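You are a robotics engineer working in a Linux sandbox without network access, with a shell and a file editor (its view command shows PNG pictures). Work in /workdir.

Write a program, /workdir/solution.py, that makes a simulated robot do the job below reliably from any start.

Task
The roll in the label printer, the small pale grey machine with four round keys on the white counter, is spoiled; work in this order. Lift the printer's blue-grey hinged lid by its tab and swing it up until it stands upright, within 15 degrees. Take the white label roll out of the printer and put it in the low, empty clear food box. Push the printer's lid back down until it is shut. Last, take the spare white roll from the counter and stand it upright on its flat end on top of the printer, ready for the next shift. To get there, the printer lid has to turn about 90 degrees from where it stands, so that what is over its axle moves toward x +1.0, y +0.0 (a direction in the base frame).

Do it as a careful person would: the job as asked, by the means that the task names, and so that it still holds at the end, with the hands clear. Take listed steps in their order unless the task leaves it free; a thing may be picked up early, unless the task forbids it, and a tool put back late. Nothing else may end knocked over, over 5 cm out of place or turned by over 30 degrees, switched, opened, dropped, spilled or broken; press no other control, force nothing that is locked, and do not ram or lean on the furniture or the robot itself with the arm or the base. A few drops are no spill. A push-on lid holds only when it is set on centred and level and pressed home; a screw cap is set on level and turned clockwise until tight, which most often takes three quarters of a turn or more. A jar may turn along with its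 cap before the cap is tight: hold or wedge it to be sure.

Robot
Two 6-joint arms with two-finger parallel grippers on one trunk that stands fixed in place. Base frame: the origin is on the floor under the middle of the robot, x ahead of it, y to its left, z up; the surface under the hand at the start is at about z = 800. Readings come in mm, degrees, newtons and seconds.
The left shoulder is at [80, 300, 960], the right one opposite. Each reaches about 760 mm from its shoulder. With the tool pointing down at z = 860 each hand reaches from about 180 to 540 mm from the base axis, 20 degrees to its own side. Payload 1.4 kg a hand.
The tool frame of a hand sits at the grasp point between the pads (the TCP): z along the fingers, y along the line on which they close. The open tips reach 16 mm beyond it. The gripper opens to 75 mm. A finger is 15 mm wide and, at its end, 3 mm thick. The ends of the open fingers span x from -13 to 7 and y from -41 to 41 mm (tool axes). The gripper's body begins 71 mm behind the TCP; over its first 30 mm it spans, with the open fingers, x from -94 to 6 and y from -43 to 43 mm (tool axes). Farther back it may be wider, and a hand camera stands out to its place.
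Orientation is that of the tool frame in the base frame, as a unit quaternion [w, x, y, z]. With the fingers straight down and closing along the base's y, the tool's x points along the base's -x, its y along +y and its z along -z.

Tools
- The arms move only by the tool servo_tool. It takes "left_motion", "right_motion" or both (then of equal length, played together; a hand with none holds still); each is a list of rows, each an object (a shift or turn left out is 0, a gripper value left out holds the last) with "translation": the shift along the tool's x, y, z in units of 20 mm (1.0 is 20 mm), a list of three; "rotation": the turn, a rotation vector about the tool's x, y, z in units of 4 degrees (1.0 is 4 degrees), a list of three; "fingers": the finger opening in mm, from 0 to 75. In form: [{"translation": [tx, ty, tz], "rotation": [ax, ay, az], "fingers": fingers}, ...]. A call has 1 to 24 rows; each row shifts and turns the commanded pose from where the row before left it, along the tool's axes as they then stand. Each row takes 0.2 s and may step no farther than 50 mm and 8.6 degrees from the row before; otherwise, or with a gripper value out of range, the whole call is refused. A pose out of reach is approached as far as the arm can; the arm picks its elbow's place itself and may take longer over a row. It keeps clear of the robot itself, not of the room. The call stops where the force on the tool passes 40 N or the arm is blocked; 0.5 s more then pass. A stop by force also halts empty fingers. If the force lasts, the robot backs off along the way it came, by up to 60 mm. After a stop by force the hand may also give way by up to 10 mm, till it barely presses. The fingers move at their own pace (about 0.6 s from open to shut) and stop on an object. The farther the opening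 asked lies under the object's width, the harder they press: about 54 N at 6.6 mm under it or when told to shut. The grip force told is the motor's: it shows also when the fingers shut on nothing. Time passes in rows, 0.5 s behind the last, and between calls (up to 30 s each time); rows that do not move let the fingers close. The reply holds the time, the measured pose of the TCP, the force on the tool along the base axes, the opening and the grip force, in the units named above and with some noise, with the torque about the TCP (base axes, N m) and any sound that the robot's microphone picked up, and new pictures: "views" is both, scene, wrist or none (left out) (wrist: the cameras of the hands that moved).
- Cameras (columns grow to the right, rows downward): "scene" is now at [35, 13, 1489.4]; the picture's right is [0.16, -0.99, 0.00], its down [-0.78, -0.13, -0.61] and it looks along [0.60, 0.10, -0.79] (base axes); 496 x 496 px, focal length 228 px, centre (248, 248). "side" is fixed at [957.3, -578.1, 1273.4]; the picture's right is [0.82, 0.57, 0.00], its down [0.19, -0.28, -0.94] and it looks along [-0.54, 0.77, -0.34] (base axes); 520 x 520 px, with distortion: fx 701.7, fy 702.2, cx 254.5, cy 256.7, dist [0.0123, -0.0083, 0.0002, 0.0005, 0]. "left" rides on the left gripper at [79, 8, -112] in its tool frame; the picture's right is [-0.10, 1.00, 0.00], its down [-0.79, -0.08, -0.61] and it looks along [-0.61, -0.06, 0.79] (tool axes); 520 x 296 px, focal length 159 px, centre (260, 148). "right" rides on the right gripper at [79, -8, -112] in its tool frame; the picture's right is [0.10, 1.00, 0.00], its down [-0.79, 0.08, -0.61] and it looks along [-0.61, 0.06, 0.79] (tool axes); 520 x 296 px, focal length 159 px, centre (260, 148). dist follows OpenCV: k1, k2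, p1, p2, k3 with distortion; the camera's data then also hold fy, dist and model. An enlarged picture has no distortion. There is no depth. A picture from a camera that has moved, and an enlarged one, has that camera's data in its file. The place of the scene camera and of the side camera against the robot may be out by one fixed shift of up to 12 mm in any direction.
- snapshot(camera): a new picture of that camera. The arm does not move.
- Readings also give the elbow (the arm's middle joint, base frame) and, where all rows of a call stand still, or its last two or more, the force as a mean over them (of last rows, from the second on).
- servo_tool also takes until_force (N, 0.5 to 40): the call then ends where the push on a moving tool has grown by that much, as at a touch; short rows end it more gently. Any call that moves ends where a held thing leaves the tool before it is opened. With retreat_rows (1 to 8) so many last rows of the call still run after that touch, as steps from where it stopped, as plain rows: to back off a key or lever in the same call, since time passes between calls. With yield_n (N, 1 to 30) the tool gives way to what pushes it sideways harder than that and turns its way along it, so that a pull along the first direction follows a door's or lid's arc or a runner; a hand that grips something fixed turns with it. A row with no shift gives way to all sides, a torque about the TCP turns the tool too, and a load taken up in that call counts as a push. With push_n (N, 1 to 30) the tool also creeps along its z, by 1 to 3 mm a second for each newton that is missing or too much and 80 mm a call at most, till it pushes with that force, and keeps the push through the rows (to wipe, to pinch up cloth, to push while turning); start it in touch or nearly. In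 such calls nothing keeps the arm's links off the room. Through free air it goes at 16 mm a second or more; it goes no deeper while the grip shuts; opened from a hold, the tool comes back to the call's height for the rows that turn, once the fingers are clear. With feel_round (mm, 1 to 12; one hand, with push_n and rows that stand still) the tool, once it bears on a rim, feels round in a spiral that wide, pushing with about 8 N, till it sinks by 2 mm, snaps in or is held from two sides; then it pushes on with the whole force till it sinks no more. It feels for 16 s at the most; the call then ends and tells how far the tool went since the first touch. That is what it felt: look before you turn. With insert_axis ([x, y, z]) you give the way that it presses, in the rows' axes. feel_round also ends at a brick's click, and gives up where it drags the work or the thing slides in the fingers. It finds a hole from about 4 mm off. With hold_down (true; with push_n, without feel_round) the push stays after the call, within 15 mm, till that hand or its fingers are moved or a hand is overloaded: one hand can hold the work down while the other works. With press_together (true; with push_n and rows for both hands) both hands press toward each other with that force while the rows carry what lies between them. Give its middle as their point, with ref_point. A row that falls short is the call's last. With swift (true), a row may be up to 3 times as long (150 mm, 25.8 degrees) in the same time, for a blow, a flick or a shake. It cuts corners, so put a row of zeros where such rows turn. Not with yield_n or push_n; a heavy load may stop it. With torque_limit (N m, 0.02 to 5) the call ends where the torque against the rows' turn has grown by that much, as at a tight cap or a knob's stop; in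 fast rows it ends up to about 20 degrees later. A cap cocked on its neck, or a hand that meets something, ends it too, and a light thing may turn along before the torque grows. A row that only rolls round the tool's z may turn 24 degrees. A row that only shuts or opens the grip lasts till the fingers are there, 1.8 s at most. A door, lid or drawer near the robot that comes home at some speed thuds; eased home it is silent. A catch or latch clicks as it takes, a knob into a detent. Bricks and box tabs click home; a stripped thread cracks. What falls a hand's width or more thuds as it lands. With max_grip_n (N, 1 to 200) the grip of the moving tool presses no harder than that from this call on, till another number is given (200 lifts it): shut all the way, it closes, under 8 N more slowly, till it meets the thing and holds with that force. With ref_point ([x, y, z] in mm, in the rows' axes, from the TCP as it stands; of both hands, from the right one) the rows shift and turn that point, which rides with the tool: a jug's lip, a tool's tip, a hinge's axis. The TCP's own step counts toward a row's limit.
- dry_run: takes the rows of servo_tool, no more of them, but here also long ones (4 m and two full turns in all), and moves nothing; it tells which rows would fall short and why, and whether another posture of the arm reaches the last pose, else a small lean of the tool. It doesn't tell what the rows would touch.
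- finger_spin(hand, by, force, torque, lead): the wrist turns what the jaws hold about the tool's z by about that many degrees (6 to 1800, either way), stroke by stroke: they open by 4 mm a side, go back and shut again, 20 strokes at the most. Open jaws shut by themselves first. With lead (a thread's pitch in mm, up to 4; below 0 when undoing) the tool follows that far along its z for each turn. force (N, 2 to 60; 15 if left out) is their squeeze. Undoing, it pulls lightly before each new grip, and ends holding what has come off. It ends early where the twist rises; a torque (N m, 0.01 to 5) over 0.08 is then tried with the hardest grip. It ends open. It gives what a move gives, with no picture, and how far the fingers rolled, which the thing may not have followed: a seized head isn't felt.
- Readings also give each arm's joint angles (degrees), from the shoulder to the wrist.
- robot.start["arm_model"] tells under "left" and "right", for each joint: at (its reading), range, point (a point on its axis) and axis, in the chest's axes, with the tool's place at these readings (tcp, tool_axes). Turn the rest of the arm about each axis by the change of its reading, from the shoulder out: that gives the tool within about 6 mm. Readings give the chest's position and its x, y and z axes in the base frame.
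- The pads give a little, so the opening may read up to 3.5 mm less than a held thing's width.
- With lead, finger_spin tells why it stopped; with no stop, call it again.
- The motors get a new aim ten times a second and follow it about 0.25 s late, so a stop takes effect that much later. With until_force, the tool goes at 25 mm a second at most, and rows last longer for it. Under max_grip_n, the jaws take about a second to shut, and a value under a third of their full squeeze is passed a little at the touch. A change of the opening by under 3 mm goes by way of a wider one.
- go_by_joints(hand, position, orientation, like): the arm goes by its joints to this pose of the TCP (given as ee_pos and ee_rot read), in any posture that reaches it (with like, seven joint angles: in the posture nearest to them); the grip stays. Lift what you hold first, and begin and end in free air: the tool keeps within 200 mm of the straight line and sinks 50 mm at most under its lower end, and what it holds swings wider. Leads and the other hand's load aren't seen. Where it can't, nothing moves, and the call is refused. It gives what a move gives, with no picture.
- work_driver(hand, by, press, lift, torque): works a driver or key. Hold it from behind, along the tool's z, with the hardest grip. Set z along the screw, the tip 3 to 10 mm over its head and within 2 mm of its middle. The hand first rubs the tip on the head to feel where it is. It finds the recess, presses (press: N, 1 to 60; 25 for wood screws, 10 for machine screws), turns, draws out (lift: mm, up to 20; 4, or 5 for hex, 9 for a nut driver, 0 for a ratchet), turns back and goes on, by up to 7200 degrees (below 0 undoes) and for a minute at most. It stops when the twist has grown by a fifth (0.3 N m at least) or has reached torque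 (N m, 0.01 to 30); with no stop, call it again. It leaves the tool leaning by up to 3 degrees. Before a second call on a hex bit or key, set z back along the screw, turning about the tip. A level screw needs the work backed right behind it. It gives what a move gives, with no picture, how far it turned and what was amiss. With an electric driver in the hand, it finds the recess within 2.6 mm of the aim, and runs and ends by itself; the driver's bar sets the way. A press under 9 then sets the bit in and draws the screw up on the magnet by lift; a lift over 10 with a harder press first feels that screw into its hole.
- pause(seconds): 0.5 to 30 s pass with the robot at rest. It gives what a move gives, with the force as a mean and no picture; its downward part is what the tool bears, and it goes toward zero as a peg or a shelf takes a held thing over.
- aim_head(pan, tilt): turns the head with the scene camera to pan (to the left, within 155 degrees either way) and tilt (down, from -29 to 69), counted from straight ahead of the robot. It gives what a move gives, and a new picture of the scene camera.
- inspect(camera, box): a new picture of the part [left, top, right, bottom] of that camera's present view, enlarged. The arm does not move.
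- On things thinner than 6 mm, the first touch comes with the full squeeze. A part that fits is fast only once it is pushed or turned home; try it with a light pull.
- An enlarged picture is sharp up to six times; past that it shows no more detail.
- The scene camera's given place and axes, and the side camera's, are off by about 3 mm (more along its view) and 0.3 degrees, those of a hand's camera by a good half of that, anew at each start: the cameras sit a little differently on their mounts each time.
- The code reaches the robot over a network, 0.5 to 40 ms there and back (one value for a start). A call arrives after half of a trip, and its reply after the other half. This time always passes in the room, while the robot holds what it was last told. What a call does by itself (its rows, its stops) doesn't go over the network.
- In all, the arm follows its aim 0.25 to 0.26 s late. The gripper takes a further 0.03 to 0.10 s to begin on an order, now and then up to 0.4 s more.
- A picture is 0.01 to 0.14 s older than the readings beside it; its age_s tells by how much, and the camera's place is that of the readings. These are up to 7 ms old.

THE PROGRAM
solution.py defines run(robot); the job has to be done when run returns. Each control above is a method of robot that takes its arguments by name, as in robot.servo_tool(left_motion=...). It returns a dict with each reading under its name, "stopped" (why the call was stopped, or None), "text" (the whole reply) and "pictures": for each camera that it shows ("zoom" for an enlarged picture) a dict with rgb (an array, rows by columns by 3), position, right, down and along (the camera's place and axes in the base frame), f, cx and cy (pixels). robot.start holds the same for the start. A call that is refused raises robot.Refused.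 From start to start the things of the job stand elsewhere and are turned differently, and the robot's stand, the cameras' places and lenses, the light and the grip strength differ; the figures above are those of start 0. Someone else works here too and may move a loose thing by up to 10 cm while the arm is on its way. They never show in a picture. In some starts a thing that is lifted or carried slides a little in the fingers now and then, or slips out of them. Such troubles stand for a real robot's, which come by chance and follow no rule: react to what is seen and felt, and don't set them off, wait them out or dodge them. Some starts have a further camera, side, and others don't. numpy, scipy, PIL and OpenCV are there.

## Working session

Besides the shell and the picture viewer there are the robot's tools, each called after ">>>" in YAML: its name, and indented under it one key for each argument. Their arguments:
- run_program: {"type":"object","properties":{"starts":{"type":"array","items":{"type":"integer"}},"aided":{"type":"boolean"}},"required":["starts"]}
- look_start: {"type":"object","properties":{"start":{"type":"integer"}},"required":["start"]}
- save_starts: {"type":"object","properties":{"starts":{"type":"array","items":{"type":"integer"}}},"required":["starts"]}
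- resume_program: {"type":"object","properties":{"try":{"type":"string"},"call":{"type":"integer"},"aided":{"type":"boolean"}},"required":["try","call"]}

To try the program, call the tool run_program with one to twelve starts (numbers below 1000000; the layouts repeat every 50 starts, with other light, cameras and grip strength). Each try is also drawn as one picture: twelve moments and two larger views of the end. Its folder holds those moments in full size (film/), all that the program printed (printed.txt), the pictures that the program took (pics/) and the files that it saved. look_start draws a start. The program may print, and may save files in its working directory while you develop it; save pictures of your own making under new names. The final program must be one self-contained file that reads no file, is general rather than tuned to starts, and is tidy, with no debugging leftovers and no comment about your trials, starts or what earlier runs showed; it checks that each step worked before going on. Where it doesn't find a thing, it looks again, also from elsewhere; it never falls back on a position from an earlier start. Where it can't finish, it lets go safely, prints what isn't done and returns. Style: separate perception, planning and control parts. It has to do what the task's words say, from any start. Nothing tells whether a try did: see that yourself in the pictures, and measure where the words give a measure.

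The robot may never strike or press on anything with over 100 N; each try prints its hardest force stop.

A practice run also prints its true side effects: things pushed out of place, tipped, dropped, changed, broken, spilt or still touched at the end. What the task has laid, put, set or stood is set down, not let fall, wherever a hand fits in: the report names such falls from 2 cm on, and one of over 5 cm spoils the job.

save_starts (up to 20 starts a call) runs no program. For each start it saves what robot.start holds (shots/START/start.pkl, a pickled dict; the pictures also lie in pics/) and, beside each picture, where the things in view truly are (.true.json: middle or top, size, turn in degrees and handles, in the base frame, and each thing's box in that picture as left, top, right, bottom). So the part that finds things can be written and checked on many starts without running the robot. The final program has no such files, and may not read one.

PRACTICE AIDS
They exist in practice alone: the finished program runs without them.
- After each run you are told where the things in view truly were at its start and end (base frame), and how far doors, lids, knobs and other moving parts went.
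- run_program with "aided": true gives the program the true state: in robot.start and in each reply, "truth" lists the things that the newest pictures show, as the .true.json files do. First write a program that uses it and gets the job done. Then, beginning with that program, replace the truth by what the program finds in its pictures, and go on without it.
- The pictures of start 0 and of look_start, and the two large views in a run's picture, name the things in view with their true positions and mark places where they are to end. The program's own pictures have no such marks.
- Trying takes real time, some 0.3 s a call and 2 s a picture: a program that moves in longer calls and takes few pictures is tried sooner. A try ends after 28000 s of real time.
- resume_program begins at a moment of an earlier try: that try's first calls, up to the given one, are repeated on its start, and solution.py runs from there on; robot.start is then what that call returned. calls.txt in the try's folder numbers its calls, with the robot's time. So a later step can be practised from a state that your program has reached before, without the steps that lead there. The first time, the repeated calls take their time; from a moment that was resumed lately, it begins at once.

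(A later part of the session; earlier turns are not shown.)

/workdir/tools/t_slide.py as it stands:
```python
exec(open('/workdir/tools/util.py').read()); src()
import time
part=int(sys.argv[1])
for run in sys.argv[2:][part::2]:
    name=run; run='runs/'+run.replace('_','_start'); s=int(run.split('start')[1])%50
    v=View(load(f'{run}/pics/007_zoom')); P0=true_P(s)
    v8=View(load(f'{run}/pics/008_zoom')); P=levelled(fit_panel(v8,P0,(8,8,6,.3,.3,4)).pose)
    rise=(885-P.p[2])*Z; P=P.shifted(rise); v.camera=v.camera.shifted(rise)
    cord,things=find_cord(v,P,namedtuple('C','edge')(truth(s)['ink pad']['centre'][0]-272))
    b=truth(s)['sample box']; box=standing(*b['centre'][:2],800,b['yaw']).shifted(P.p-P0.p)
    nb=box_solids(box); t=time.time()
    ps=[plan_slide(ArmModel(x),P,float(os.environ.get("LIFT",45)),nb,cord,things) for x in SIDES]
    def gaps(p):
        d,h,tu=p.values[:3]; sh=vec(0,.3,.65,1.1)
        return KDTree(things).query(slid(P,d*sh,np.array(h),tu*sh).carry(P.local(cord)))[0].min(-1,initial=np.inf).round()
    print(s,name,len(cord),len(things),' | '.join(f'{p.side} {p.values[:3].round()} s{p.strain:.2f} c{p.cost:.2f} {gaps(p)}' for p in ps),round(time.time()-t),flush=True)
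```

```bash
cd /workdir && sed -e "s#; src()#; exec(open('/workdir/dev/solution_030.py').read()); np.set_printoptions(precision=1,suppress=True,linewidth=200)#" -e 's/float(os.environ.get("LIFT",45)),//' tools/t_slide.py > /tmp/t_slide_old.py; R="029_1056 029_1063 029_1065 029_1082 029_1097 029_1101 029_1115 029_1147"; (python3 /tmp/t_slide_old.py 0 $R & python3 /tmp/t_slide_old.py 1 $R; wait)
```

```text
13 029_1063 94 248 left [ 70. 135.   3.] s0.57 c1.61 [ 5. 14. 22. 50.] | right [ 70. 216.  10.] s0.95 c6.65 [5. 1. 3. 7.] 5
6 029_1056 87 268 left [ 65. 135.   6.] s0.00 c1.27 [ 5.  5. 24. 58.] | right [ 50. 193.  15.] s0.31 c2.02 [ 5.  2.  9. 32.] 5
32 029_1082 40 0 left [ 60. 138.  -6.] s0.19 c0.97 [inf inf inf inf] | right [ 55. 215.  -2.] s0.19 c0.71 [inf inf inf inf] 3
15 029_1065 89 196 left [ 48. 129.   9.] s0.19 c0.84 [ 5. 13. 32. 62.] | right [ 25. 190.  15.] s0.28 c1.05 [ 5. 12. 28. 50.] 5
1 029_1101 112 437 left [ 53. 148.  -1.] s0.21 c0.71 [103. 119. 137. 161.] | right [ 23. 146.  -4.] s1.45 c7.59 [103. 113. 124. 139.] 7
47 029_1097 136 186 left [ 49. 152.   7.] s0.12 c0.79 [11. 18. 24. 34.] | right [ 63. 190.  15.] s0.44 c1.70 [11. 16. 20. 29.] 6
47 029_1147 123 196 left [ 49. 141.   5.] s0.34 c0.92 [14. 18. 24. 34.] | right [ 60. 195.  13.] s0.41 c1.64 [14. 14. 16. 21.] 5
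15 029_1115 83 202 left [ 60. 120.   6.] s0.14 c0.97 [ 5. 12. 30. 59.] | right [ 49. 169.  12.] s0.08 c1.23 [ 5.  7. 20. 46.] 4
```

>>> run_program:
  starts: [1077,1127,1177,1122,1078,1083,1133,1197,1163,1106,1151,1132]

```text
start 1077: the program ran to its end; ended at 420 s after 201 calls; force stops 0; side effects: none; picture: runs/032_start1077/film.png
truly, at the start (base frame, mm): printer lid middle [604.0, 93.0, 889.0], turned to -0.0 degrees (shut 0.0, open 105.0); sample box middle [487.0, 309.0, 830.0], turned 129.0 degrees; label roll middle [576.0, -205.0, 829.0], turned 174.0 degrees; label printer middle [545.0, 67.0, 842.0], turned -67.0 degrees; biscuit price key middle [468.0, 95.0, 887.0], slid to -0.0 (shut 0.0, open 2.0); rusk price key middle [482.0, 61.0, 887.0], slid to -0.0 (shut 0.0, open 2.0); sweets price key middle [497.0, 26.0, 887.0], slid to -0.0 (shut 0.0, open 2.0); ink pad middle [700.0, -330.0, 808.0], turned -90.0 degrees; print key middle [512.0, -8.0, 887.0], slid to -0.0 (shut 0.0, open 2.0); rubber stamp middle [700.0, -190.0, 839.0], turned -90.0 degrees; left counter drawer middle [620.0, 160.0, 645.0], slid to 0.0 (shut 0.0, open 380.0); right counter drawer middle [620.0, -520.0, 645.0], slid to 0.0 (shut 0.0, open 380.0); shop scale tare button middle [796.0, 260.0, 864.0], slid to -0.0 (shut 0.0, open 2.0); old price card middle [797.0, -340.0, 800.0], turned -90.0 degrees; empty roll core middle [775.0, -145.0, 808.0], turned -150.0 degrees; scan key middle [615.0, 660.0, 829.0], slid to -0.0 (shut 0.0, open 2.0)
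truly, at the end (base frame, mm): printer lid middle [604.0, 93.0, 889.0], turned to -0.0 degrees (shut 0.0, open 105.0); label roll middle [485.0, 308.0, 831.0], turned 31.0 degrees; sample box middle [487.0, 309.0, 830.0], turned 129.0 degrees; label roll middle [601.0, 81.0, 919.0], turned -149.0 degrees; label printer middle [545.0, 67.0, 842.0], turned -67.0 degrees; biscuit price key middle [468.0, 95.0, 887.0], slid to -0.0 (shut 0.0, open 2.0)
truly, parts that move: printer lid turns from 0 (shut) to 105 (open) degrees: -0 at the start, -0 to 93.6 on the way, -0 at the end; biscuit price key slides from 0 (shut) to 2 (open) mm: -0 at the start, -0 to -0 on the way, -0 at the end; rusk price key slides from 0 (shut) to 2 (open) mm: -0 at the start, -0 to -0 on the way, -0 at the end; sweets price key slides from 0 (shut) to 2 (open) mm: -0 at the start, -0 to -0 on the way, -0 at the end; print key slides from 0 (shut) to 2 (open) mm: -0 at the start, -0 to -0 on the way, -0 at the end; left counter drawer slides from 0 (shut) to 380 (open) mm: 0 at the start, 0 to 0 on the way, 0 at the end; right counter drawer slides from 0 (shut) to 380 (open) mm: 0 at the start, 0 to 0 on the way, 0 at the end; shop scale tare button slides from 0 (shut) to 2 (open) mm: -0 at the start, -0 to -0 on the way, -0 at the end
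Done.

start 1127: the program ran to its end; ended at 387 s after 180 calls; force stops 0; side effects: none; picture: runs/032_start1127/film.png
truly, at the start (base frame, mm): printer lid middle [604.0, 93.0, 889.0], turned to -0.0 degrees (shut 0.0, open 105.0); sample box middle [487.0, 309.0, 830.0], turned 129.0 degrees; label roll middle [576.0, -205.0, 829.0], turned 174.0 degrees; label printer middle [545.0, 67.0, 842.0], turned -67.0 degrees; biscuit price key middle [468.0, 95.0, 887.0], slid to -0.0 (shut 0.0, open 2.0); rusk price key middle [482.0, 61.0, 887.0], slid to -0.0 (shut 0.0, open 2.0); sweets price key middle [497.0, 26.0, 887.0], slid to -0.0 (shut 0.0, open 2.0); ink pad middle [700.0, -330.0, 808.0], turned -90.0 degrees; print key middle [512.0, -8.0, 887.0], slid to -0.0 (shut 0.0, open 2.0); rubber stamp middle [700.0, -190.0, 839.0], turned -90.0 degrees; left counter drawer middle [620.0, 160.0, 645.0], slid to 0.0 (shut 0.0, open 380.0); right counter drawer middle [620.0, -520.0, 645.0], slid to 0.0 (shut 0.0, open 380.0); shop scale tare button middle [796.0, 260.0, 864.0], slid to -0.0 (shut 0.0, open 2.0); old price card middle [797.0, -340.0, 800.0], turned -90.0 degrees; empty roll core middle [775.0, -145.0, 808.0], turned -150.0 degrees; scan key middle [615.0, 660.0, 829.0], slid to -0.0 (shut 0.0, open 2.0)
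truly, at the end (base frame, mm): printer lid middle [604.0, 93.0, 889.0], turned to -0.0 degrees (shut 0.0, open 105.0); label roll middle [486.0, 310.0, 831.0], turned -142.0 degrees; sample box middle [487.0, 309.0, 830.0], turned 129.0 degrees; label roll middle [612.0, 57.0, 919.0], turned -124.0 degrees; label printer middle [545.0, 67.0, 842.0], turned -67.0 degrees; biscuit price key middle [468.0, 95.0, 887.0], slid to -0.0 (shut 0.0, open 2.0)
truly, parts that move: printer lid turns from 0 (shut) to 105 (open) degrees: -0 at the start, -0 to 86.2 on the way, -0 at the end; biscuit price key slides from 0 (shut) to 2 (open) mm: -0 at the start, -0 to -0 on the way, -0 at the end; rusk price key slides from 0 (shut) to 2 (open) mm: -0 at the start, -0 to -0 on the way, -0 at the end; sweets price key slides from 0 (shut) to 2 (open) mm: -0 at the start, -0 to -0 on the way, -0 at the end; print key slides from 0 (shut) to 2 (open) mm: -0 at the start, -0 to -0 on the way, -0 at the end; left counter drawer slides from 0 (shut) to 380 (open) mm: 0 at the start, 0 to 0 on the way, 0 at the end; right counter drawer slides from 0 (shut) to 380 (open) mm: 0 at the start, 0 to 0 on the way, 0 at the end; shop scale tare button slides from 0 (shut) to 2 (open) mm: -0 at the start, -0 to -0 on the way, -0 at the end
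Done.

start 1177: the program ran to its end; ended at 411 s after 188 calls; force stops 0; side effects: none; picture: runs/032_start1177/film.png
truly, at the start (base frame, mm): printer lid middle [604.0, 93.0, 889.0], turned to -0.0 degrees (shut 0.0, open 105.0); sample box middle [487.0, 309.0, 830.0], turned 129.0 degrees; label roll middle [576.0, -205.0, 829.0], turned 174.0 degrees; label printer middle [545.0, 67.0, 842.0], turned -67.0 degrees; biscuit price key middle [468.0, 95.0, 887.0], slid to -0.0 (shut 0.0, open 2.0); rusk price key middle [482.0, 61.0, 887.0], slid to -0.0 (shut 0.0, open 2.0); sweets price key middle [497.0, 26.0, 887.0], slid to -0.0 (shut 0.0, open 2.0); ink pad middle [700.0, -330.0, 808.0], turned -90.0 degrees; print key middle [512.0, -8.0, 887.0], slid to -0.0 (shut 0.0, open 2.0); rubber stamp middle [700.0, -190.0, 839.0], turned -90.0 degrees; left counter drawer middle [620.0, 160.0, 645.0], slid to 0.0 (shut 0.0, open 380.0); right counter drawer middle [620.0, -520.0, 645.0], slid to 0.0 (shut 0.0, open 380.0); shop scale tare button middle [796.0, 260.0, 864.0], slid to -0.0 (shut 0.0, open 2.0); old price card middle [797.0, -340.0, 800.0], turned -90.0 degrees; empty roll core middle [775.0, -145.0, 808.0], turned -150.0 degrees; scan key middle [615.0, 660.0, 829.0], slid to -0.0 (shut 0.0, open 2.0)
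truly, at the end (base frame, mm): printer lid middle [604.0, 93.0, 889.0], turned to -0.0 degrees (shut 0.0, open 105.0); label roll middle [485.0, 309.0, 831.0], turned 18.0 degrees; sample box middle [487.0, 309.0, 830.0], turned 129.0 degrees; label roll middle [602.0, 86.0, 919.0], turned -125.0 degrees; label printer middle [545.0, 67.0, 842.0], turned -67.0 degrees; biscuit price key middle [468.0, 95.0, 887.0], slid to -0.0 (shut 0.0, open 2.0)
truly, parts that move: printer lid turns from 0 (shut) to 105 (open) degrees: -0 at the start, -0 to 94.1 on the way, -0 at the end; biscuit price key slides from 0 (shut) to 2 (open) mm: -0 at the start, -0 to -0 on the way, -0 at the end; rusk price key slides from 0 (shut) to 2 (open) mm: -0 at the start, -0 to -0 on the way, -0 at the end; sweets price key slides from 0 (shut) to 2 (open) mm: -0 at the start, -0 to -0 on the way, -0 at the end; print key slides from 0 (shut) to 2 (open) mm: -0 at the start, -0 to -0 on the way, -0 at the end; left counter drawer slides from 0 (shut) to 380 (open) mm: 0 at the start, 0 to 0 on the way, 0 at the end; right counter drawer slides from 0 (shut) to 380 (open) mm: 0 at the start, 0 to 0 on the way, 0 at the end; shop scale tare button slides from 0 (shut) to 2 (open) mm: -0 at the start, -0 to -0 on the way, -0 at the end
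Done.

start 1122: the program ran to its end; ended at 396 s after 176 calls; force stops 0; side effects: none; picture: runs/032_start1122/film.png
truly, at the start (base frame, mm): printer lid middle [592.0, 143.0, 889.0], turned to -0.0 degrees (shut 0.0, open 105.0); sample box middle [537.0, 383.0, 830.0], turned -6.0 degrees; label roll middle [417.0, -189.0, 829.0], turned -80.0 degrees; label printer middle [535.0, 112.0, 842.0], turned -62.0 degrees; biscuit price key middle [456.0, 134.0, 887.0], slid to -0.0 (shut 0.0, open 2.0); rusk price key middle [474.0, 101.0, 887.0], slid to -0.0 (shut 0.0, open 2.0); ink pad middle [650.0, -330.0, 808.0], turned -90.0 degrees; sweets price key middle [491.0, 68.0, 887.0], slid to -0.0 (shut 0.0, open 2.0); rubber stamp middle [650.0, -190.0, 839.0], turned -90.0 degrees; print key middle [509.0, 34.0, 887.0], slid to -0.0 (shut 0.0, open 2.0); left counter drawer middle [570.0, 160.0, 645.0], slid to 0.0 (shut 0.0, open 380.0); shop scale tare button middle [746.0, 260.0, 864.0], slid to -0.0 (shut 0.0, open 2.0); old price card middle [747.0, -340.0, 800.0], turned -90.0 degrees; right counter drawer middle [570.0, -520.0, 645.0], slid to 0.0 (shut 0.0, open 380.0); empty roll core middle [725.0, -145.0, 808.0], turned -150.0 degrees; scan key middle [565.0, 660.0, 829.0], slid to -0.0 (shut 0.0, open 2.0)
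truly, at the end (base frame, mm): printer lid middle [592.0, 143.0, 889.0], turned to -0.0 degrees (shut 0.0, open 105.0); label roll middle [530.0, 382.0, 831.0], turned 23.0 degrees; sample box middle [537.0, 383.0, 830.0], turned -6.0 degrees; label roll middle [594.0, 140.0, 919.0], turned -39.0 degrees; label printer middle [535.0, 112.0, 842.0], turned -62.0 degrees; biscuit price key middle [456.0, 134.0, 887.0], slid to -0.0 (shut 0.0, open 2.0); scan key middle [565.0, 660.0, 829.0], slid to -0.0 (shut 0.0, open 2.0); rusk price key middle [474.0, 101.0, 887.0], slid to -0.0 (shut 0.0, open 2.0)
truly, parts that move: printer lid turns from 0 (shut) to 105 (open) degrees: -0 at the start, -0 to 87.8 on the way, -0 at the end; biscuit price key slides from 0 (shut) to 2 (open) mm: -0 at the start, -0 to -0 on the way, -0 at the end; rusk price key slides from 0 (shut) to 2 (open) mm: -0 at the start, -0 to -0 on the way, -0 at the end; sweets price key slides from 0 (shut) to 2 (open) mm: -0 at the start, -0 to -0 on the way, -0 at the end; print key slides from 0 (shut) to 2 (open) mm: -0 at the start, -0 to -0 on the way, -0 at the end; left counter drawer slides from 0 (shut) to 380 (open) mm: 0 at the start, 0 to 0 on the way, 0 at the end; shop scale tare button slides from 0 (shut) to 2 (open) mm: -0 at the start, -0 to -0 on the way, -0 at the end; right counter drawer slides from 0 (shut) to 380 (open) mm: 0 at the start, 0 to 0 on the way, 0 at the end
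Done.

start 1078: the program ran to its end; ended at 345 s after 161 calls; force stops 0; side effects: none; picture: runs/032_start1078/film.png
truly, at the start (base frame, mm): printer lid middle [591.0, 153.0, 889.0], turned to -0.0 degrees (shut 0.0, open 105.0); sample box middle [531.0, 363.0, 830.0], turned -172.0 degrees; label roll middle [421.0, -319.0, 829.0], turned 15.0 degrees; label printer middle [532.0, 127.0, 842.0], turned -67.0 degrees; biscuit price key middle [455.0, 155.0, 887.0], slid to -0.0 (shut 0.0, open 2.0); rusk price key middle [469.0, 121.0, 887.0], slid to -0.0 (shut 0.0, open 2.0); sweets price key middle [484.0, 86.0, 887.0], slid to -0.0 (shut 0.0, open 2.0); ink pad middle [650.0, -330.0, 808.0], turned -90.0 degrees; print key middle [499.0, 52.0, 887.0], slid to -0.0 (shut 0.0, open 2.0); rubber stamp middle [650.0, -190.0, 839.0], turned -90.0 degrees; left counter drawer middle [570.0, 160.0, 645.0], slid to 0.0 (shut 0.0, open 380.0); shop scale tare button middle [746.0, 260.0, 864.0], slid to -0.0 (shut 0.0, open 2.0); old price card middle [747.0, -340.0, 800.0], turned -90.0 degrees; right counter drawer middle [570.0, -520.0, 645.0], slid to 0.0 (shut 0.0, open 380.0); empty roll core middle [725.0, -145.0, 808.0], turned -150.0 degrees; scan key middle [565.0, 660.0, 829.0], slid to -0.0 (shut 0.0, open 2.0)
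truly, at the end (base frame, mm): printer lid middle [591.0, 153.0, 889.0], turned to -0.0 degrees (shut 0.0, open 105.0); label roll middle [527.0, 365.0, 831.0], turned 112.0 degrees; sample box middle [531.0, 363.0, 830.0], turned -172.0 degrees; label roll middle [594.0, 109.0, 919.0], turned 36.0 degrees; label printer middle [532.0, 127.0, 842.0], turned -67.0 degrees; biscuit price key middle [455.0, 155.0, 887.0], slid to -0.0 (shut 0.0, open 2.0); scan key middle [565.0, 660.0, 829.0], slid to -0.0 (shut 0.0, open 2.0); rusk price key middle [469.0, 121.0, 887.0], slid to -0.0 (shut 0.0, open 2.0); price checker middle [580.0, 660.0, 814.0], turned -90.0 degrees
truly, parts that move: printer lid turns from 0 (shut) to 105 (open) degrees: -0 at the start, -0 to 86.5 on the way, -0 at the end; biscuit price key slides from 0 (shut) to 2 (open) mm: -0 at the start, -0 to -0 on the way, -0 at the end; rusk price key slides from 0 (shut) to 2 (open) mm: -0 at the start, -0 to -0 on the way, -0 at the end; sweets price key slides from 0 (shut) to 2 (open) mm: -0 at the start, -0 to -0 on the way, -0 at the end; print key slides from 0 (shut) to 2 (open) mm: -0 at the start, -0 to -0 on the way, -0 at the end; left counter drawer slides from 0 (shut) to 380 (open) mm: 0 at the start, 0 to 0 on the way, 0 at the end; shop scale tare button slides from 0 (shut) to 2 (open) mm: -0 at the start, -0 to -0 on the way, -0 at the end; right counter drawer slides from 0 (shut) to 380 (open) mm: 0 at the start, 0 to 0 on the way, 0 at the end
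Done.

start 1083: the program ran to its end; ended at 482 s after 226 calls; force stops 0; side effects: none; picture: runs/032_start1083/film.png
truly, at the start (base frame, mm): printer lid middle [648.0, -64.0, 889.0], turned to -0.0 degrees (shut 0.0, open 105.0); sample box middle [586.0, 228.0, 830.0], turned -75.0 degrees; label roll middle [504.0, -234.0, 829.0], turned -106.0 degrees; label printer middle [586.0, -45.0, 842.0], turned -107.0 degrees; print key middle [513.0, -82.0, 887.0], slid to -0.0 (shut 0.0, open 2.0); sweets price key middle [524.0, -46.0, 887.0], slid to -0.0 (shut 0.0, open 2.0); biscuit price key middle [545.0, 26.0, 887.0], slid to -0.0 (shut 0.0, open 2.0); rusk price key middle [535.0, -10.0, 887.0], slid to -0.0 (shut 0.0, open 2.0); ink pad middle [750.0, -380.0, 808.0], turned -90.0 degrees; rubber stamp middle [750.0, -240.0, 839.0], turned -90.0 degrees; left counter drawer middle [670.0, 110.0, 645.0], slid to 0.0 (shut 0.0, open 380.0); scan key middle [665.0, 610.0, 829.0], slid to -0.0 (shut 0.0, open 2.0); price checker middle [680.0, 610.0, 814.0], turned -90.0 degrees; label printer cord middle [794.0, -146.0, 814.0]; empty roll core middle [825.0, -195.0, 808.0], turned -150.0 degrees
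truly, at the end (base frame, mm): printer lid middle [623.0, -46.0, 889.0], turned to -0.0 degrees (shut 0.0, open 105.0); label roll middle [585.0, 227.0, 831.0], turned 16.0 degrees; sample box middle [586.0, 228.0, 830.0], turned -75.0 degrees; label roll middle [625.0, -47.0, 919.0], turned -84.0 degrees; label printer middle [560.0, -32.0, 842.0], turned -103.0 degrees
truly, parts that move: printer lid turns from 0 (shut) to 105 (open) degrees: -0 at the start, -0 to 91.4 on the way, -0 at the end; print key slides from 0 (shut) to 2 (open) mm: -0 at the start, -0 to -0 on the way, -0 at the end; sweets price key slides from 0 (shut) to 2 (open) mm: -0 at the start, -0 to -0 on the way, -0 at the end; biscuit price key slides from 0 (shut) to 2 (open) mm: -0 at the start, -0 to -0 on the way, -0 at the end; rusk price key slides from 0 (shut) to 2 (open) mm: -0 at the start, -0 to -0 on the way, -0 at the end; left counter drawer slides from 0 (shut) to 380 (open) mm: 0 at the start, 0 to 0 on the way, 0 at the end; scan key slides from 0 (shut) to 2 (open) mm: -0 at the start, -0 to -0 on the way, -0 at the end; shop scale tare button slides from 0 (shut) to 2 (open) mm: -0 at the start, -0 to -0 on the way, -0 at the end
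Done.

start 1133: the program ran to its end; ended at 491 s after 226 calls; force stops 0; side effects: none; picture: runs/032_start1133/film.png
truly, at the start (base frame, mm): printer lid middle [648.0, -64.0, 889.0], turned to -0.0 degrees (shut 0.0, open 105.0); sample box middle [586.0, 228.0, 830.0], turned -75.0 degrees; label roll middle [504.0, -234.0, 829.0], turned -106.0 degrees; label printer middle [586.0, -45.0, 842.0], turned -107.0 degrees; print key middle [513.0, -82.0, 887.0], slid to -0.0 (shut 0.0, open 2.0); sweets price key middle [524.0, -46.0, 887.0], slid to -0.0 (shut 0.0, open 2.0); biscuit price key middle [545.0, 26.0, 887.0], slid to -0.0 (shut 0.0, open 2.0); rusk price key middle [535.0, -10.0, 887.0], slid to -0.0 (shut 0.0, open 2.0); ink pad middle [750.0, -380.0, 808.0], turned -90.0 degrees; rubber stamp middle [750.0, -240.0, 839.0], turned -90.0 degrees; left counter drawer middle [670.0, 110.0, 645.0], slid to 0.0 (shut 0.0, open 380.0); scan key middle [665.0, 610.0, 829.0], slid to -0.0 (shut 0.0, open 2.0); price checker middle [680.0, 610.0, 814.0], turned -90.0 degrees; label printer cord middle [794.0, -146.0, 814.0]; empty roll core middle [825.0, -195.0, 808.0], turned -150.0 degrees
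truly, at the end (base frame, mm): printer lid middle [627.0, -52.0, 889.0], turned to -0.0 degrees (shut 0.0, open 105.0); label roll middle [582.0, 232.0, 831.0], turned -161.0 degrees; sample box middle [586.0, 228.0, 830.0], turned -75.0 degrees; label roll middle [627.0, -51.0, 919.0], turned -88.0 degrees; label printer middle [564.0, -37.0, 842.0], turned -104.0 degrees
truly, parts that move: printer lid turns from 0 (shut) to 105 (open) degrees: -0 at the start, -0 to 91 on the way, -0 at the end; print key slides from 0 (shut) to 2 (open) mm: -0 at the start, -0 to -0 on the way, -0 at the end; sweets price key slides from 0 (shut) to 2 (open) mm: -0 at the start, -0 to -0 on the way, -0 at the end; biscuit price key slides from 0 (shut) to 2 (open) mm: -0 at the start, -0 to -0 on the way, -0 at the end; rusk price key slides from 0 (shut) to 2 (open) mm: -0 at the start, -0 to -0 on the way, -0 at the end; left counter drawer slides from 0 (shut) to 380 (open) mm: 0 at the start, 0 to 0 on the way, 0 at the end; scan key slides from 0 (shut) to 2 (open) mm: -0 at the start, -0 to -0 on the way, -0 at the end; shop scale tare button slides from 0 (shut) to 2 (open) mm: -0 at the start, -0 to -0 on the way, -0 at the end
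Done.

start 1197: the program ran to its end; ended at 501 s after 220 calls; force stops 0; side effects: none; picture: runs/032_start1197/film.png
truly, at the start (base frame, mm): printer lid middle [665.0, 11.0, 889.0], turned to -0.0 degrees (shut 0.0, open 105.0); sample box middle [589.0, 233.0, 830.0], turned -144.0 degrees; label roll middle [467.0, -331.0, 829.0], turned 139.0 degrees; label printer middle [601.0, 14.0, 842.0], turned -93.0 degrees; biscuit price key middle [544.0, 72.0, 887.0], slid to -0.0 (shut 0.0, open 2.0); ink pad middle [700.0, -330.0, 808.0], turned -90.0 degrees; print key middle [539.0, -40.0, 887.0], slid to -0.0 (shut 0.0, open 2.0); rusk price key middle [542.0, 35.0, 887.0], slid to -0.0 (shut 0.0, open 2.0); rubber stamp middle [700.0, -190.0, 839.0], turned -90.0 degrees; sweets price key middle [540.0, -2.0, 887.0], slid to -0.0 (shut 0.0, open 2.0); left counter drawer middle [620.0, 160.0, 645.0], slid to 0.0 (shut 0.0, open 380.0); right counter drawer middle [620.0, -520.0, 645.0], slid to 0.0 (shut 0.0, open 380.0); shop scale tare button middle [796.0, 260.0, 864.0], slid to -0.0 (shut 0.0, open 2.0); old price card middle [797.0, -340.0, 800.0], turned -90.0 degrees; empty roll core middle [775.0, -145.0, 808.0], turned -150.0 degrees; scan key middle [615.0, 660.0, 829.0], slid to -0.0 (shut 0.0, open 2.0)
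truly, at the end (base frame, mm): printer lid middle [646.0, 28.0, 889.0], turned to -0.0 degrees (shut 0.0, open 105.0); label roll middle [595.0, 236.0, 831.0], turned -48.0 degrees; sample box middle [589.0, 233.0, 830.0], turned -144.0 degrees; label roll middle [646.0, 27.0, 919.0], turned 158.0 degrees; label printer middle [582.0, 31.0, 842.0], turned -92.0 degrees
truly, parts that move: printer lid turns from 0 (shut) to 105 (open) degrees: -0 at the start, -0 to 91.9 on the way, -0 at the end; biscuit price key slides from 0 (shut) to 2 (open) mm: -0 at the start, -0 to -0 on the way, -0 at the end; print key slides from 0 (shut) to 2 (open) mm: -0 at the start, -0 to -0 on the way, -0 at the end; rusk price key slides from 0 (shut) to 2 (open) mm: -0 at the start, -0 to -0 on the way, -0 at the end; sweets price key slides from 0 (shut) to 2 (open) mm: -0 at the start, -0 to -0 on the way, -0 at the end; left counter drawer slides from 0 (shut) to 380 (open) mm: 0 at the start, 0 to 0 on the way, 0 at the end; right counter drawer slides from 0 (shut) to 380 (open) mm: 0 at the start, 0 to 0 on the way, 0 at the end; shop scale tare button slides from 0 (shut) to 2 (open) mm: -0 at the start, -0 to -0 on the way, -0 at the end
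Done.

start 1163: the program ran to its end; ended at 485 s after 227 calls; force stops 0; side effects: none; picture: runs/032_start1163/film.png
truly, at the start (base frame, mm): printer lid middle [690.0, 7.0, 889.0], turned to -0.0 degrees (shut 0.0, open 105.0); sample box middle [552.0, 287.0, 830.0], turned 169.0 degrees; label roll middle [546.0, -273.0, 829.0], turned -44.0 degrees; label printer middle [630.0, 32.0, 842.0], turned -112.0 degrees; biscuit price key middle [596.0, 106.0, 887.0], slid to -0.0 (shut 0.0, open 2.0); rusk price key middle [582.0, 71.0, 887.0], slid to -0.0 (shut 0.0, open 2.0); sweets price key middle [568.0, 37.0, 887.0], slid to -0.0 (shut 0.0, open 2.0); print key middle [554.0, 2.0, 887.0], slid to -0.0 (shut 0.0, open 2.0); ink pad middle [750.0, -280.0, 808.0], turned -90.0 degrees; left counter drawer middle [670.0, 210.0, 645.0], slid to 0.0 (shut 0.0, open 380.0); rubber stamp middle [750.0, -140.0, 839.0], turned -90.0 degrees; right counter drawer middle [670.0, -470.0, 645.0], slid to 0.0 (shut 0.0, open 380.0); microfibre cloth middle [671.0, -631.0, 803.0], its own corners [[505.0, -461.0, 803.0], [503.0, -785.0, 804.0], [826.0, -793.0, 803.0], [828.0, -470.0, 805.0]], 100% lying open; shop scale tare button middle [846.0, 310.0, 864.0], slid to -0.0 (shut 0.0, open 2.0)
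truly, at the end (base frame, mm): printer lid middle [678.0, 22.0, 889.0], turned to -0.0 degrees (shut 0.0, open 105.0); label roll middle [534.0, 291.0, 831.0], turned -35.0 degrees; sample box middle [552.0, 287.0, 830.0], turned 169.0 degrees; label roll middle [664.0, -5.0, 919.0], turned -33.0 degrees; label printer middle [618.0, 43.0, 842.0], turned -110.0 degrees
truly, parts that move: printer lid turns from 0 (shut) to 105 (open) degrees: -0 at the start, -0 to 88.9 on the way, -0 at the end; biscuit price key slides from 0 (shut) to 2 (open) mm: -0 at the start, -0 to -0 on the way, -0 at the end; rusk price key slides from 0 (shut) to 2 (open) mm: -0 at the start, -0 to -0 on the way, -0 at the end; sweets price key slides from 0 (shut) to 2 (open) mm: -0 at the start, -0 to -0 on the way, -0 at the end; print key slides from 0 (shut) to 2 (open) mm: -0 at the start, -0 to -0 on the way, -0 at the end; left counter drawer slides from 0 (shut) to 380 (open) mm: 0 at the start, 0 to 0 on the way, 0 at the end; right counter drawer slides from 0 (shut) to 380 (open) mm: 0 at the start, 0 to 0 on the way, 0 at the end; shop scale tare button slides from 0 (shut) to 2 (open) mm: -0 at the start, -0 to -0 on the way, -0 at the end
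Done.

start 1106: the program ran to its end; ended at 460 s after 214 calls; force stops 0; side effects: none; picture: runs/032_start1106/film.png
truly, at the start (base frame, mm): printer lid middle [637.0, -36.0, 889.0], turned to -0.0 degrees (shut 0.0, open 105.0); sample box middle [461.0, 287.0, 830.0], turned -97.0 degrees; label roll middle [449.0, -230.0, 829.0], turned 153.0 degrees; label printer middle [581.0, -4.0, 842.0], turned -120.0 degrees; biscuit price key middle [557.0, 75.0, 887.0], slid to -0.0 (shut 0.0, open 2.0); rusk price key middle [539.0, 42.0, 887.0], slid to -0.0 (shut 0.0, open 2.0); print key middle [502.0, -23.0, 887.0], slid to -0.0 (shut 0.0, open 2.0); ink pad middle [700.0, -330.0, 808.0], turned -90.0 degrees; sweets price key middle [520.0, 9.0, 887.0], slid to -0.0 (shut 0.0, open 2.0); rubber stamp middle [700.0, -190.0, 839.0], turned -90.0 degrees; left counter drawer middle [620.0, 160.0, 645.0], slid to 0.0 (shut 0.0, open 380.0); right counter drawer middle [620.0, -520.0, 645.0], slid to 0.0 (shut 0.0, open 380.0); shop scale tare button middle [796.0, 260.0, 864.0], slid to -0.0 (shut 0.0, open 2.0); label printer cord middle [756.0, -114.0, 818.0]; old price card middle [797.0, -340.0, 800.0], turned -90.0 degrees; empty roll core middle [774.0, -145.0, 808.0], turned 28.0 degrees
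truly, at the end (base frame, mm): printer lid middle [621.0, -20.0, 889.0], turned to -0.0 degrees (shut 0.0, open 105.0); label roll middle [464.0, 290.0, 831.0], turned -8.0 degrees; sample box middle [461.0, 287.0, 830.0], turned -97.0 degrees; label roll middle [622.0, -20.0, 919.0], turned 161.0 degrees; label printer middle [565.0, 12.0, 842.0], turned -119.0 degrees
truly, parts that move: printer lid turns from 0 (shut) to 105 (open) degrees: -0 at the start, -0 to 91.2 on the way, -0 at the end; biscuit price key slides from 0 (shut) to 2 (open) mm: -0 at the start, -0 to -0 on the way, -0 at the end; rusk price key slides from 0 (shut) to 2 (open) mm: -0 at the start, -0 to -0 on the way, -0 at the end; print key slides from 0 (shut) to 2 (open) mm: -0 at the start, -0 to -0 on the way, -0 at the end; sweets price key slides from 0 (shut) to 2 (open) mm: -0 at the start, -0 to -0 on the way, -0 at the end; left counter drawer slides from 0 (shut) to 380 (open) mm: 0 at the start, 0 to 0 on the way, 0 at the end; right counter drawer slides from 0 (shut) to 380 (open) mm: 0 at the start, 0 to 0 on the way, 0 at the end; shop scale tare button slides from 0 (shut) to 2 (open) mm: -0 at the start, -0 to -0 on the way, -0 at the end
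Done.

start 1151: the program ran to its end; ended at 497 s after 224 calls; force stops 0; side effects: none; picture: runs/032_start1151/film.png
truly, at the start (base frame, mm): printer lid middle [590.0, -64.0, 889.0], turned to -0.0 degrees (shut 0.0, open 105.0); sample box middle [489.0, 300.0, 830.0], turned -176.0 degrees; label roll middle [502.0, -339.0, 829.0], turned 18.0 degrees; label printer middle [574.0, -2.0, 842.0], turned -166.0 degrees; label printer cord middle [433.0, -159.0, 819.0]; label printer plug middle [525.0, -182.0, 821.0], turned -89.0 degrees; print key middle [505.0, 42.0, 887.0], slid to -0.0 (shut 0.0, open 2.0); sweets price key middle [541.0, 51.0, 887.0], slid to -0.0 (shut 0.0, open 2.0); ink pad middle [700.0, -330.0, 808.0], turned -90.0 degrees; rusk price key middle [577.0, 60.0, 887.0], slid to -0.0 (shut 0.0, open 2.0); biscuit price key middle [614.0, 70.0, 887.0], slid to -0.0 (shut 0.0, open 2.0); rubber stamp middle [700.0, -190.0, 839.0], turned -90.0 degrees; left counter drawer middle [620.0, 160.0, 645.0], slid to 0.0 (shut 0.0, open 380.0); right counter drawer middle [620.0, -520.0, 645.0], slid to 0.0 (shut 0.0, open 380.0); shop scale tare button middle [796.0, 260.0, 864.0], slid to -0.0 (shut 0.0, open 2.0); old price card middle [797.0, -340.0, 800.0], turned -90.0 degrees
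truly, at the end (base frame, mm): printer lid middle [571.0, -47.0, 889.0], turned to -0.0 degrees (shut 0.0, open 105.0); label roll middle [501.0, 297.0, 831.0], turned 102.0 degrees; sample box middle [489.0, 300.0, 830.0], turned -176.0 degrees; label roll middle [570.0, -49.0, 919.0], turned 83.0 degrees; label printer middle [551.0, 14.0, 842.0], turned -162.0 degrees; label printer cord middle [419.0, -151.0, 818.0]; label printer plug middle [512.0, -180.0, 821.0], turned -89.0 degrees
truly, parts that move: printer lid turns from 0 (shut) to 105 (open) degrees: -0 at the start, -0 to 87.2 on the way, -0 at the end; print key slides from 0 (shut) to 2 (open) mm: -0 at the start, -0 to -0 on the way, -0 at the end; sweets price key slides from 0 (shut) to 2 (open) mm: -0 at the start, -0 to -0 on the way, -0 at the end; rusk price key slides from 0 (shut) to 2 (open) mm: -0 at the start, -0 to -0 on the way, -0 at the end; biscuit price key slides from 0 (shut) to 2 (open) mm: -0 at the start, -0 to -0 on the way, -0 at the end; left counter drawer slides from 0 (shut) to 380 (open) mm: 0 at the start, 0 to 0 on the way, 0 at the end; right counter drawer slides from 0 (shut) to 380 (open) mm: 0 at the start, 0 to 0 on the way, 0 at the end; shop scale tare button slides from 0 (shut) to 2 (open) mm: -0 at the start, -0 to -0 on the way, -0 at the end
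Done.

start 1132: the program ran to its end; ended at 531 s after 235 calls; force stops 0; side effects: none; picture: runs/032_start1132/film.png
truly, at the start (base frame, mm): printer lid middle [574.0, 122.0, 889.0], turned to -0.0 degrees (shut 0.0, open 105.0); sample box middle [484.0, 358.0, 830.0], turned 154.0 degrees; label roll middle [570.0, -158.0, 829.0], turned 175.0 degrees; label printer middle [555.0, 60.0, 842.0], turned -17.0 degrees; ink pad middle [650.0, -280.0, 808.0], turned -90.0 degrees; biscuit price key middle [484.0, 19.0, 887.0], slid to -0.0 (shut 0.0, open 2.0); rubber stamp middle [650.0, -140.0, 839.0], turned -90.0 degrees; left counter drawer middle [570.0, 210.0, 645.0], slid to 0.0 (shut 0.0, open 380.0); rusk price key middle [520.0, 9.0, 887.0], slid to -0.0 (shut 0.0, open 2.0); sweets price key middle [556.0, -2.0, 887.0], slid to -0.0 (shut 0.0, open 2.0); right counter drawer middle [570.0, -470.0, 645.0], slid to 0.0 (shut 0.0, open 380.0); print key middle [592.0, -13.0, 887.0], slid to -0.0 (shut 0.0, open 2.0); shop scale tare button middle [746.0, 310.0, 864.0], slid to -0.0 (shut 0.0, open 2.0); old price card middle [747.0, -290.0, 800.0], turned -90.0 degrees; microfibre cloth middle [571.0, -631.0, 803.0], its own corners [[405.0, -461.0, 803.0], [403.0, -785.0, 804.0], [726.0, -793.0, 803.0], [728.0, -470.0, 805.0]], 100% lying open; empty roll core middle [725.0, -95.0, 808.0], turned -150.0 degrees
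truly, at the end (base frame, mm): printer lid middle [562.0, 108.0, 889.0], turned to -0.0 degrees (shut 0.0, open 105.0); label roll middle [481.0, 354.0, 831.0], turned 68.0 degrees; sample box middle [484.0, 358.0, 830.0], turned 154.0 degrees; label roll middle [564.0, 109.0, 919.0], turned -129.0 degrees; label printer middle [538.0, 48.0, 842.0], turned -22.0 degrees; microfibre cloth middle [571.0, -631.0, 803.0], its own corners [[405.0, -461.0, 803.0], [403.0, -785.0, 804.0], [726.0, -793.0, 803.0], [728.0, -470.0, 805.0]], 100% lying open
truly, parts that move: printer lid turns from 0 (shut) to 105 (open) degrees: -0 at the start, -0 to 87.9 on the way, -0 at the end; biscuit price key slides from 0 (shut) to 2 (open) mm: -0 at the start, -0 to -0 on the way, -0 at the end; left counter drawer slides from 0 (shut) to 380 (open) mm: 0 at the start, 0 to 0 on the way, 0 at the end; rusk price key slides from 0 (shut) to 2 (open) mm: -0 at the start, -0 to -0 on the way, -0 at the end; sweets price key slides from 0 (shut) to 2 (open) mm: -0 at the start, -0 to -0 on the way, -0 at the end; right counter drawer slides from 0 (shut) to 380 (open) mm: 0 at the start, 0 to 0 on the way, 0 at the end; print key slides from 0 (shut) to 2 (open) mm: -0 at the start, -0 to -0 on the way, -0 at the end; shop scale tare button slides from 0 (shut) to 2 (open) mm: -0 at the start, -0 to -0 on the way, -0 at the end
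Done.
```

```bash
cd /workdir && cp solution.py dev/solution_032.py && cat runs/032_*/printed.txt | sort | uniq -c
```

```text
     12 Done.
```

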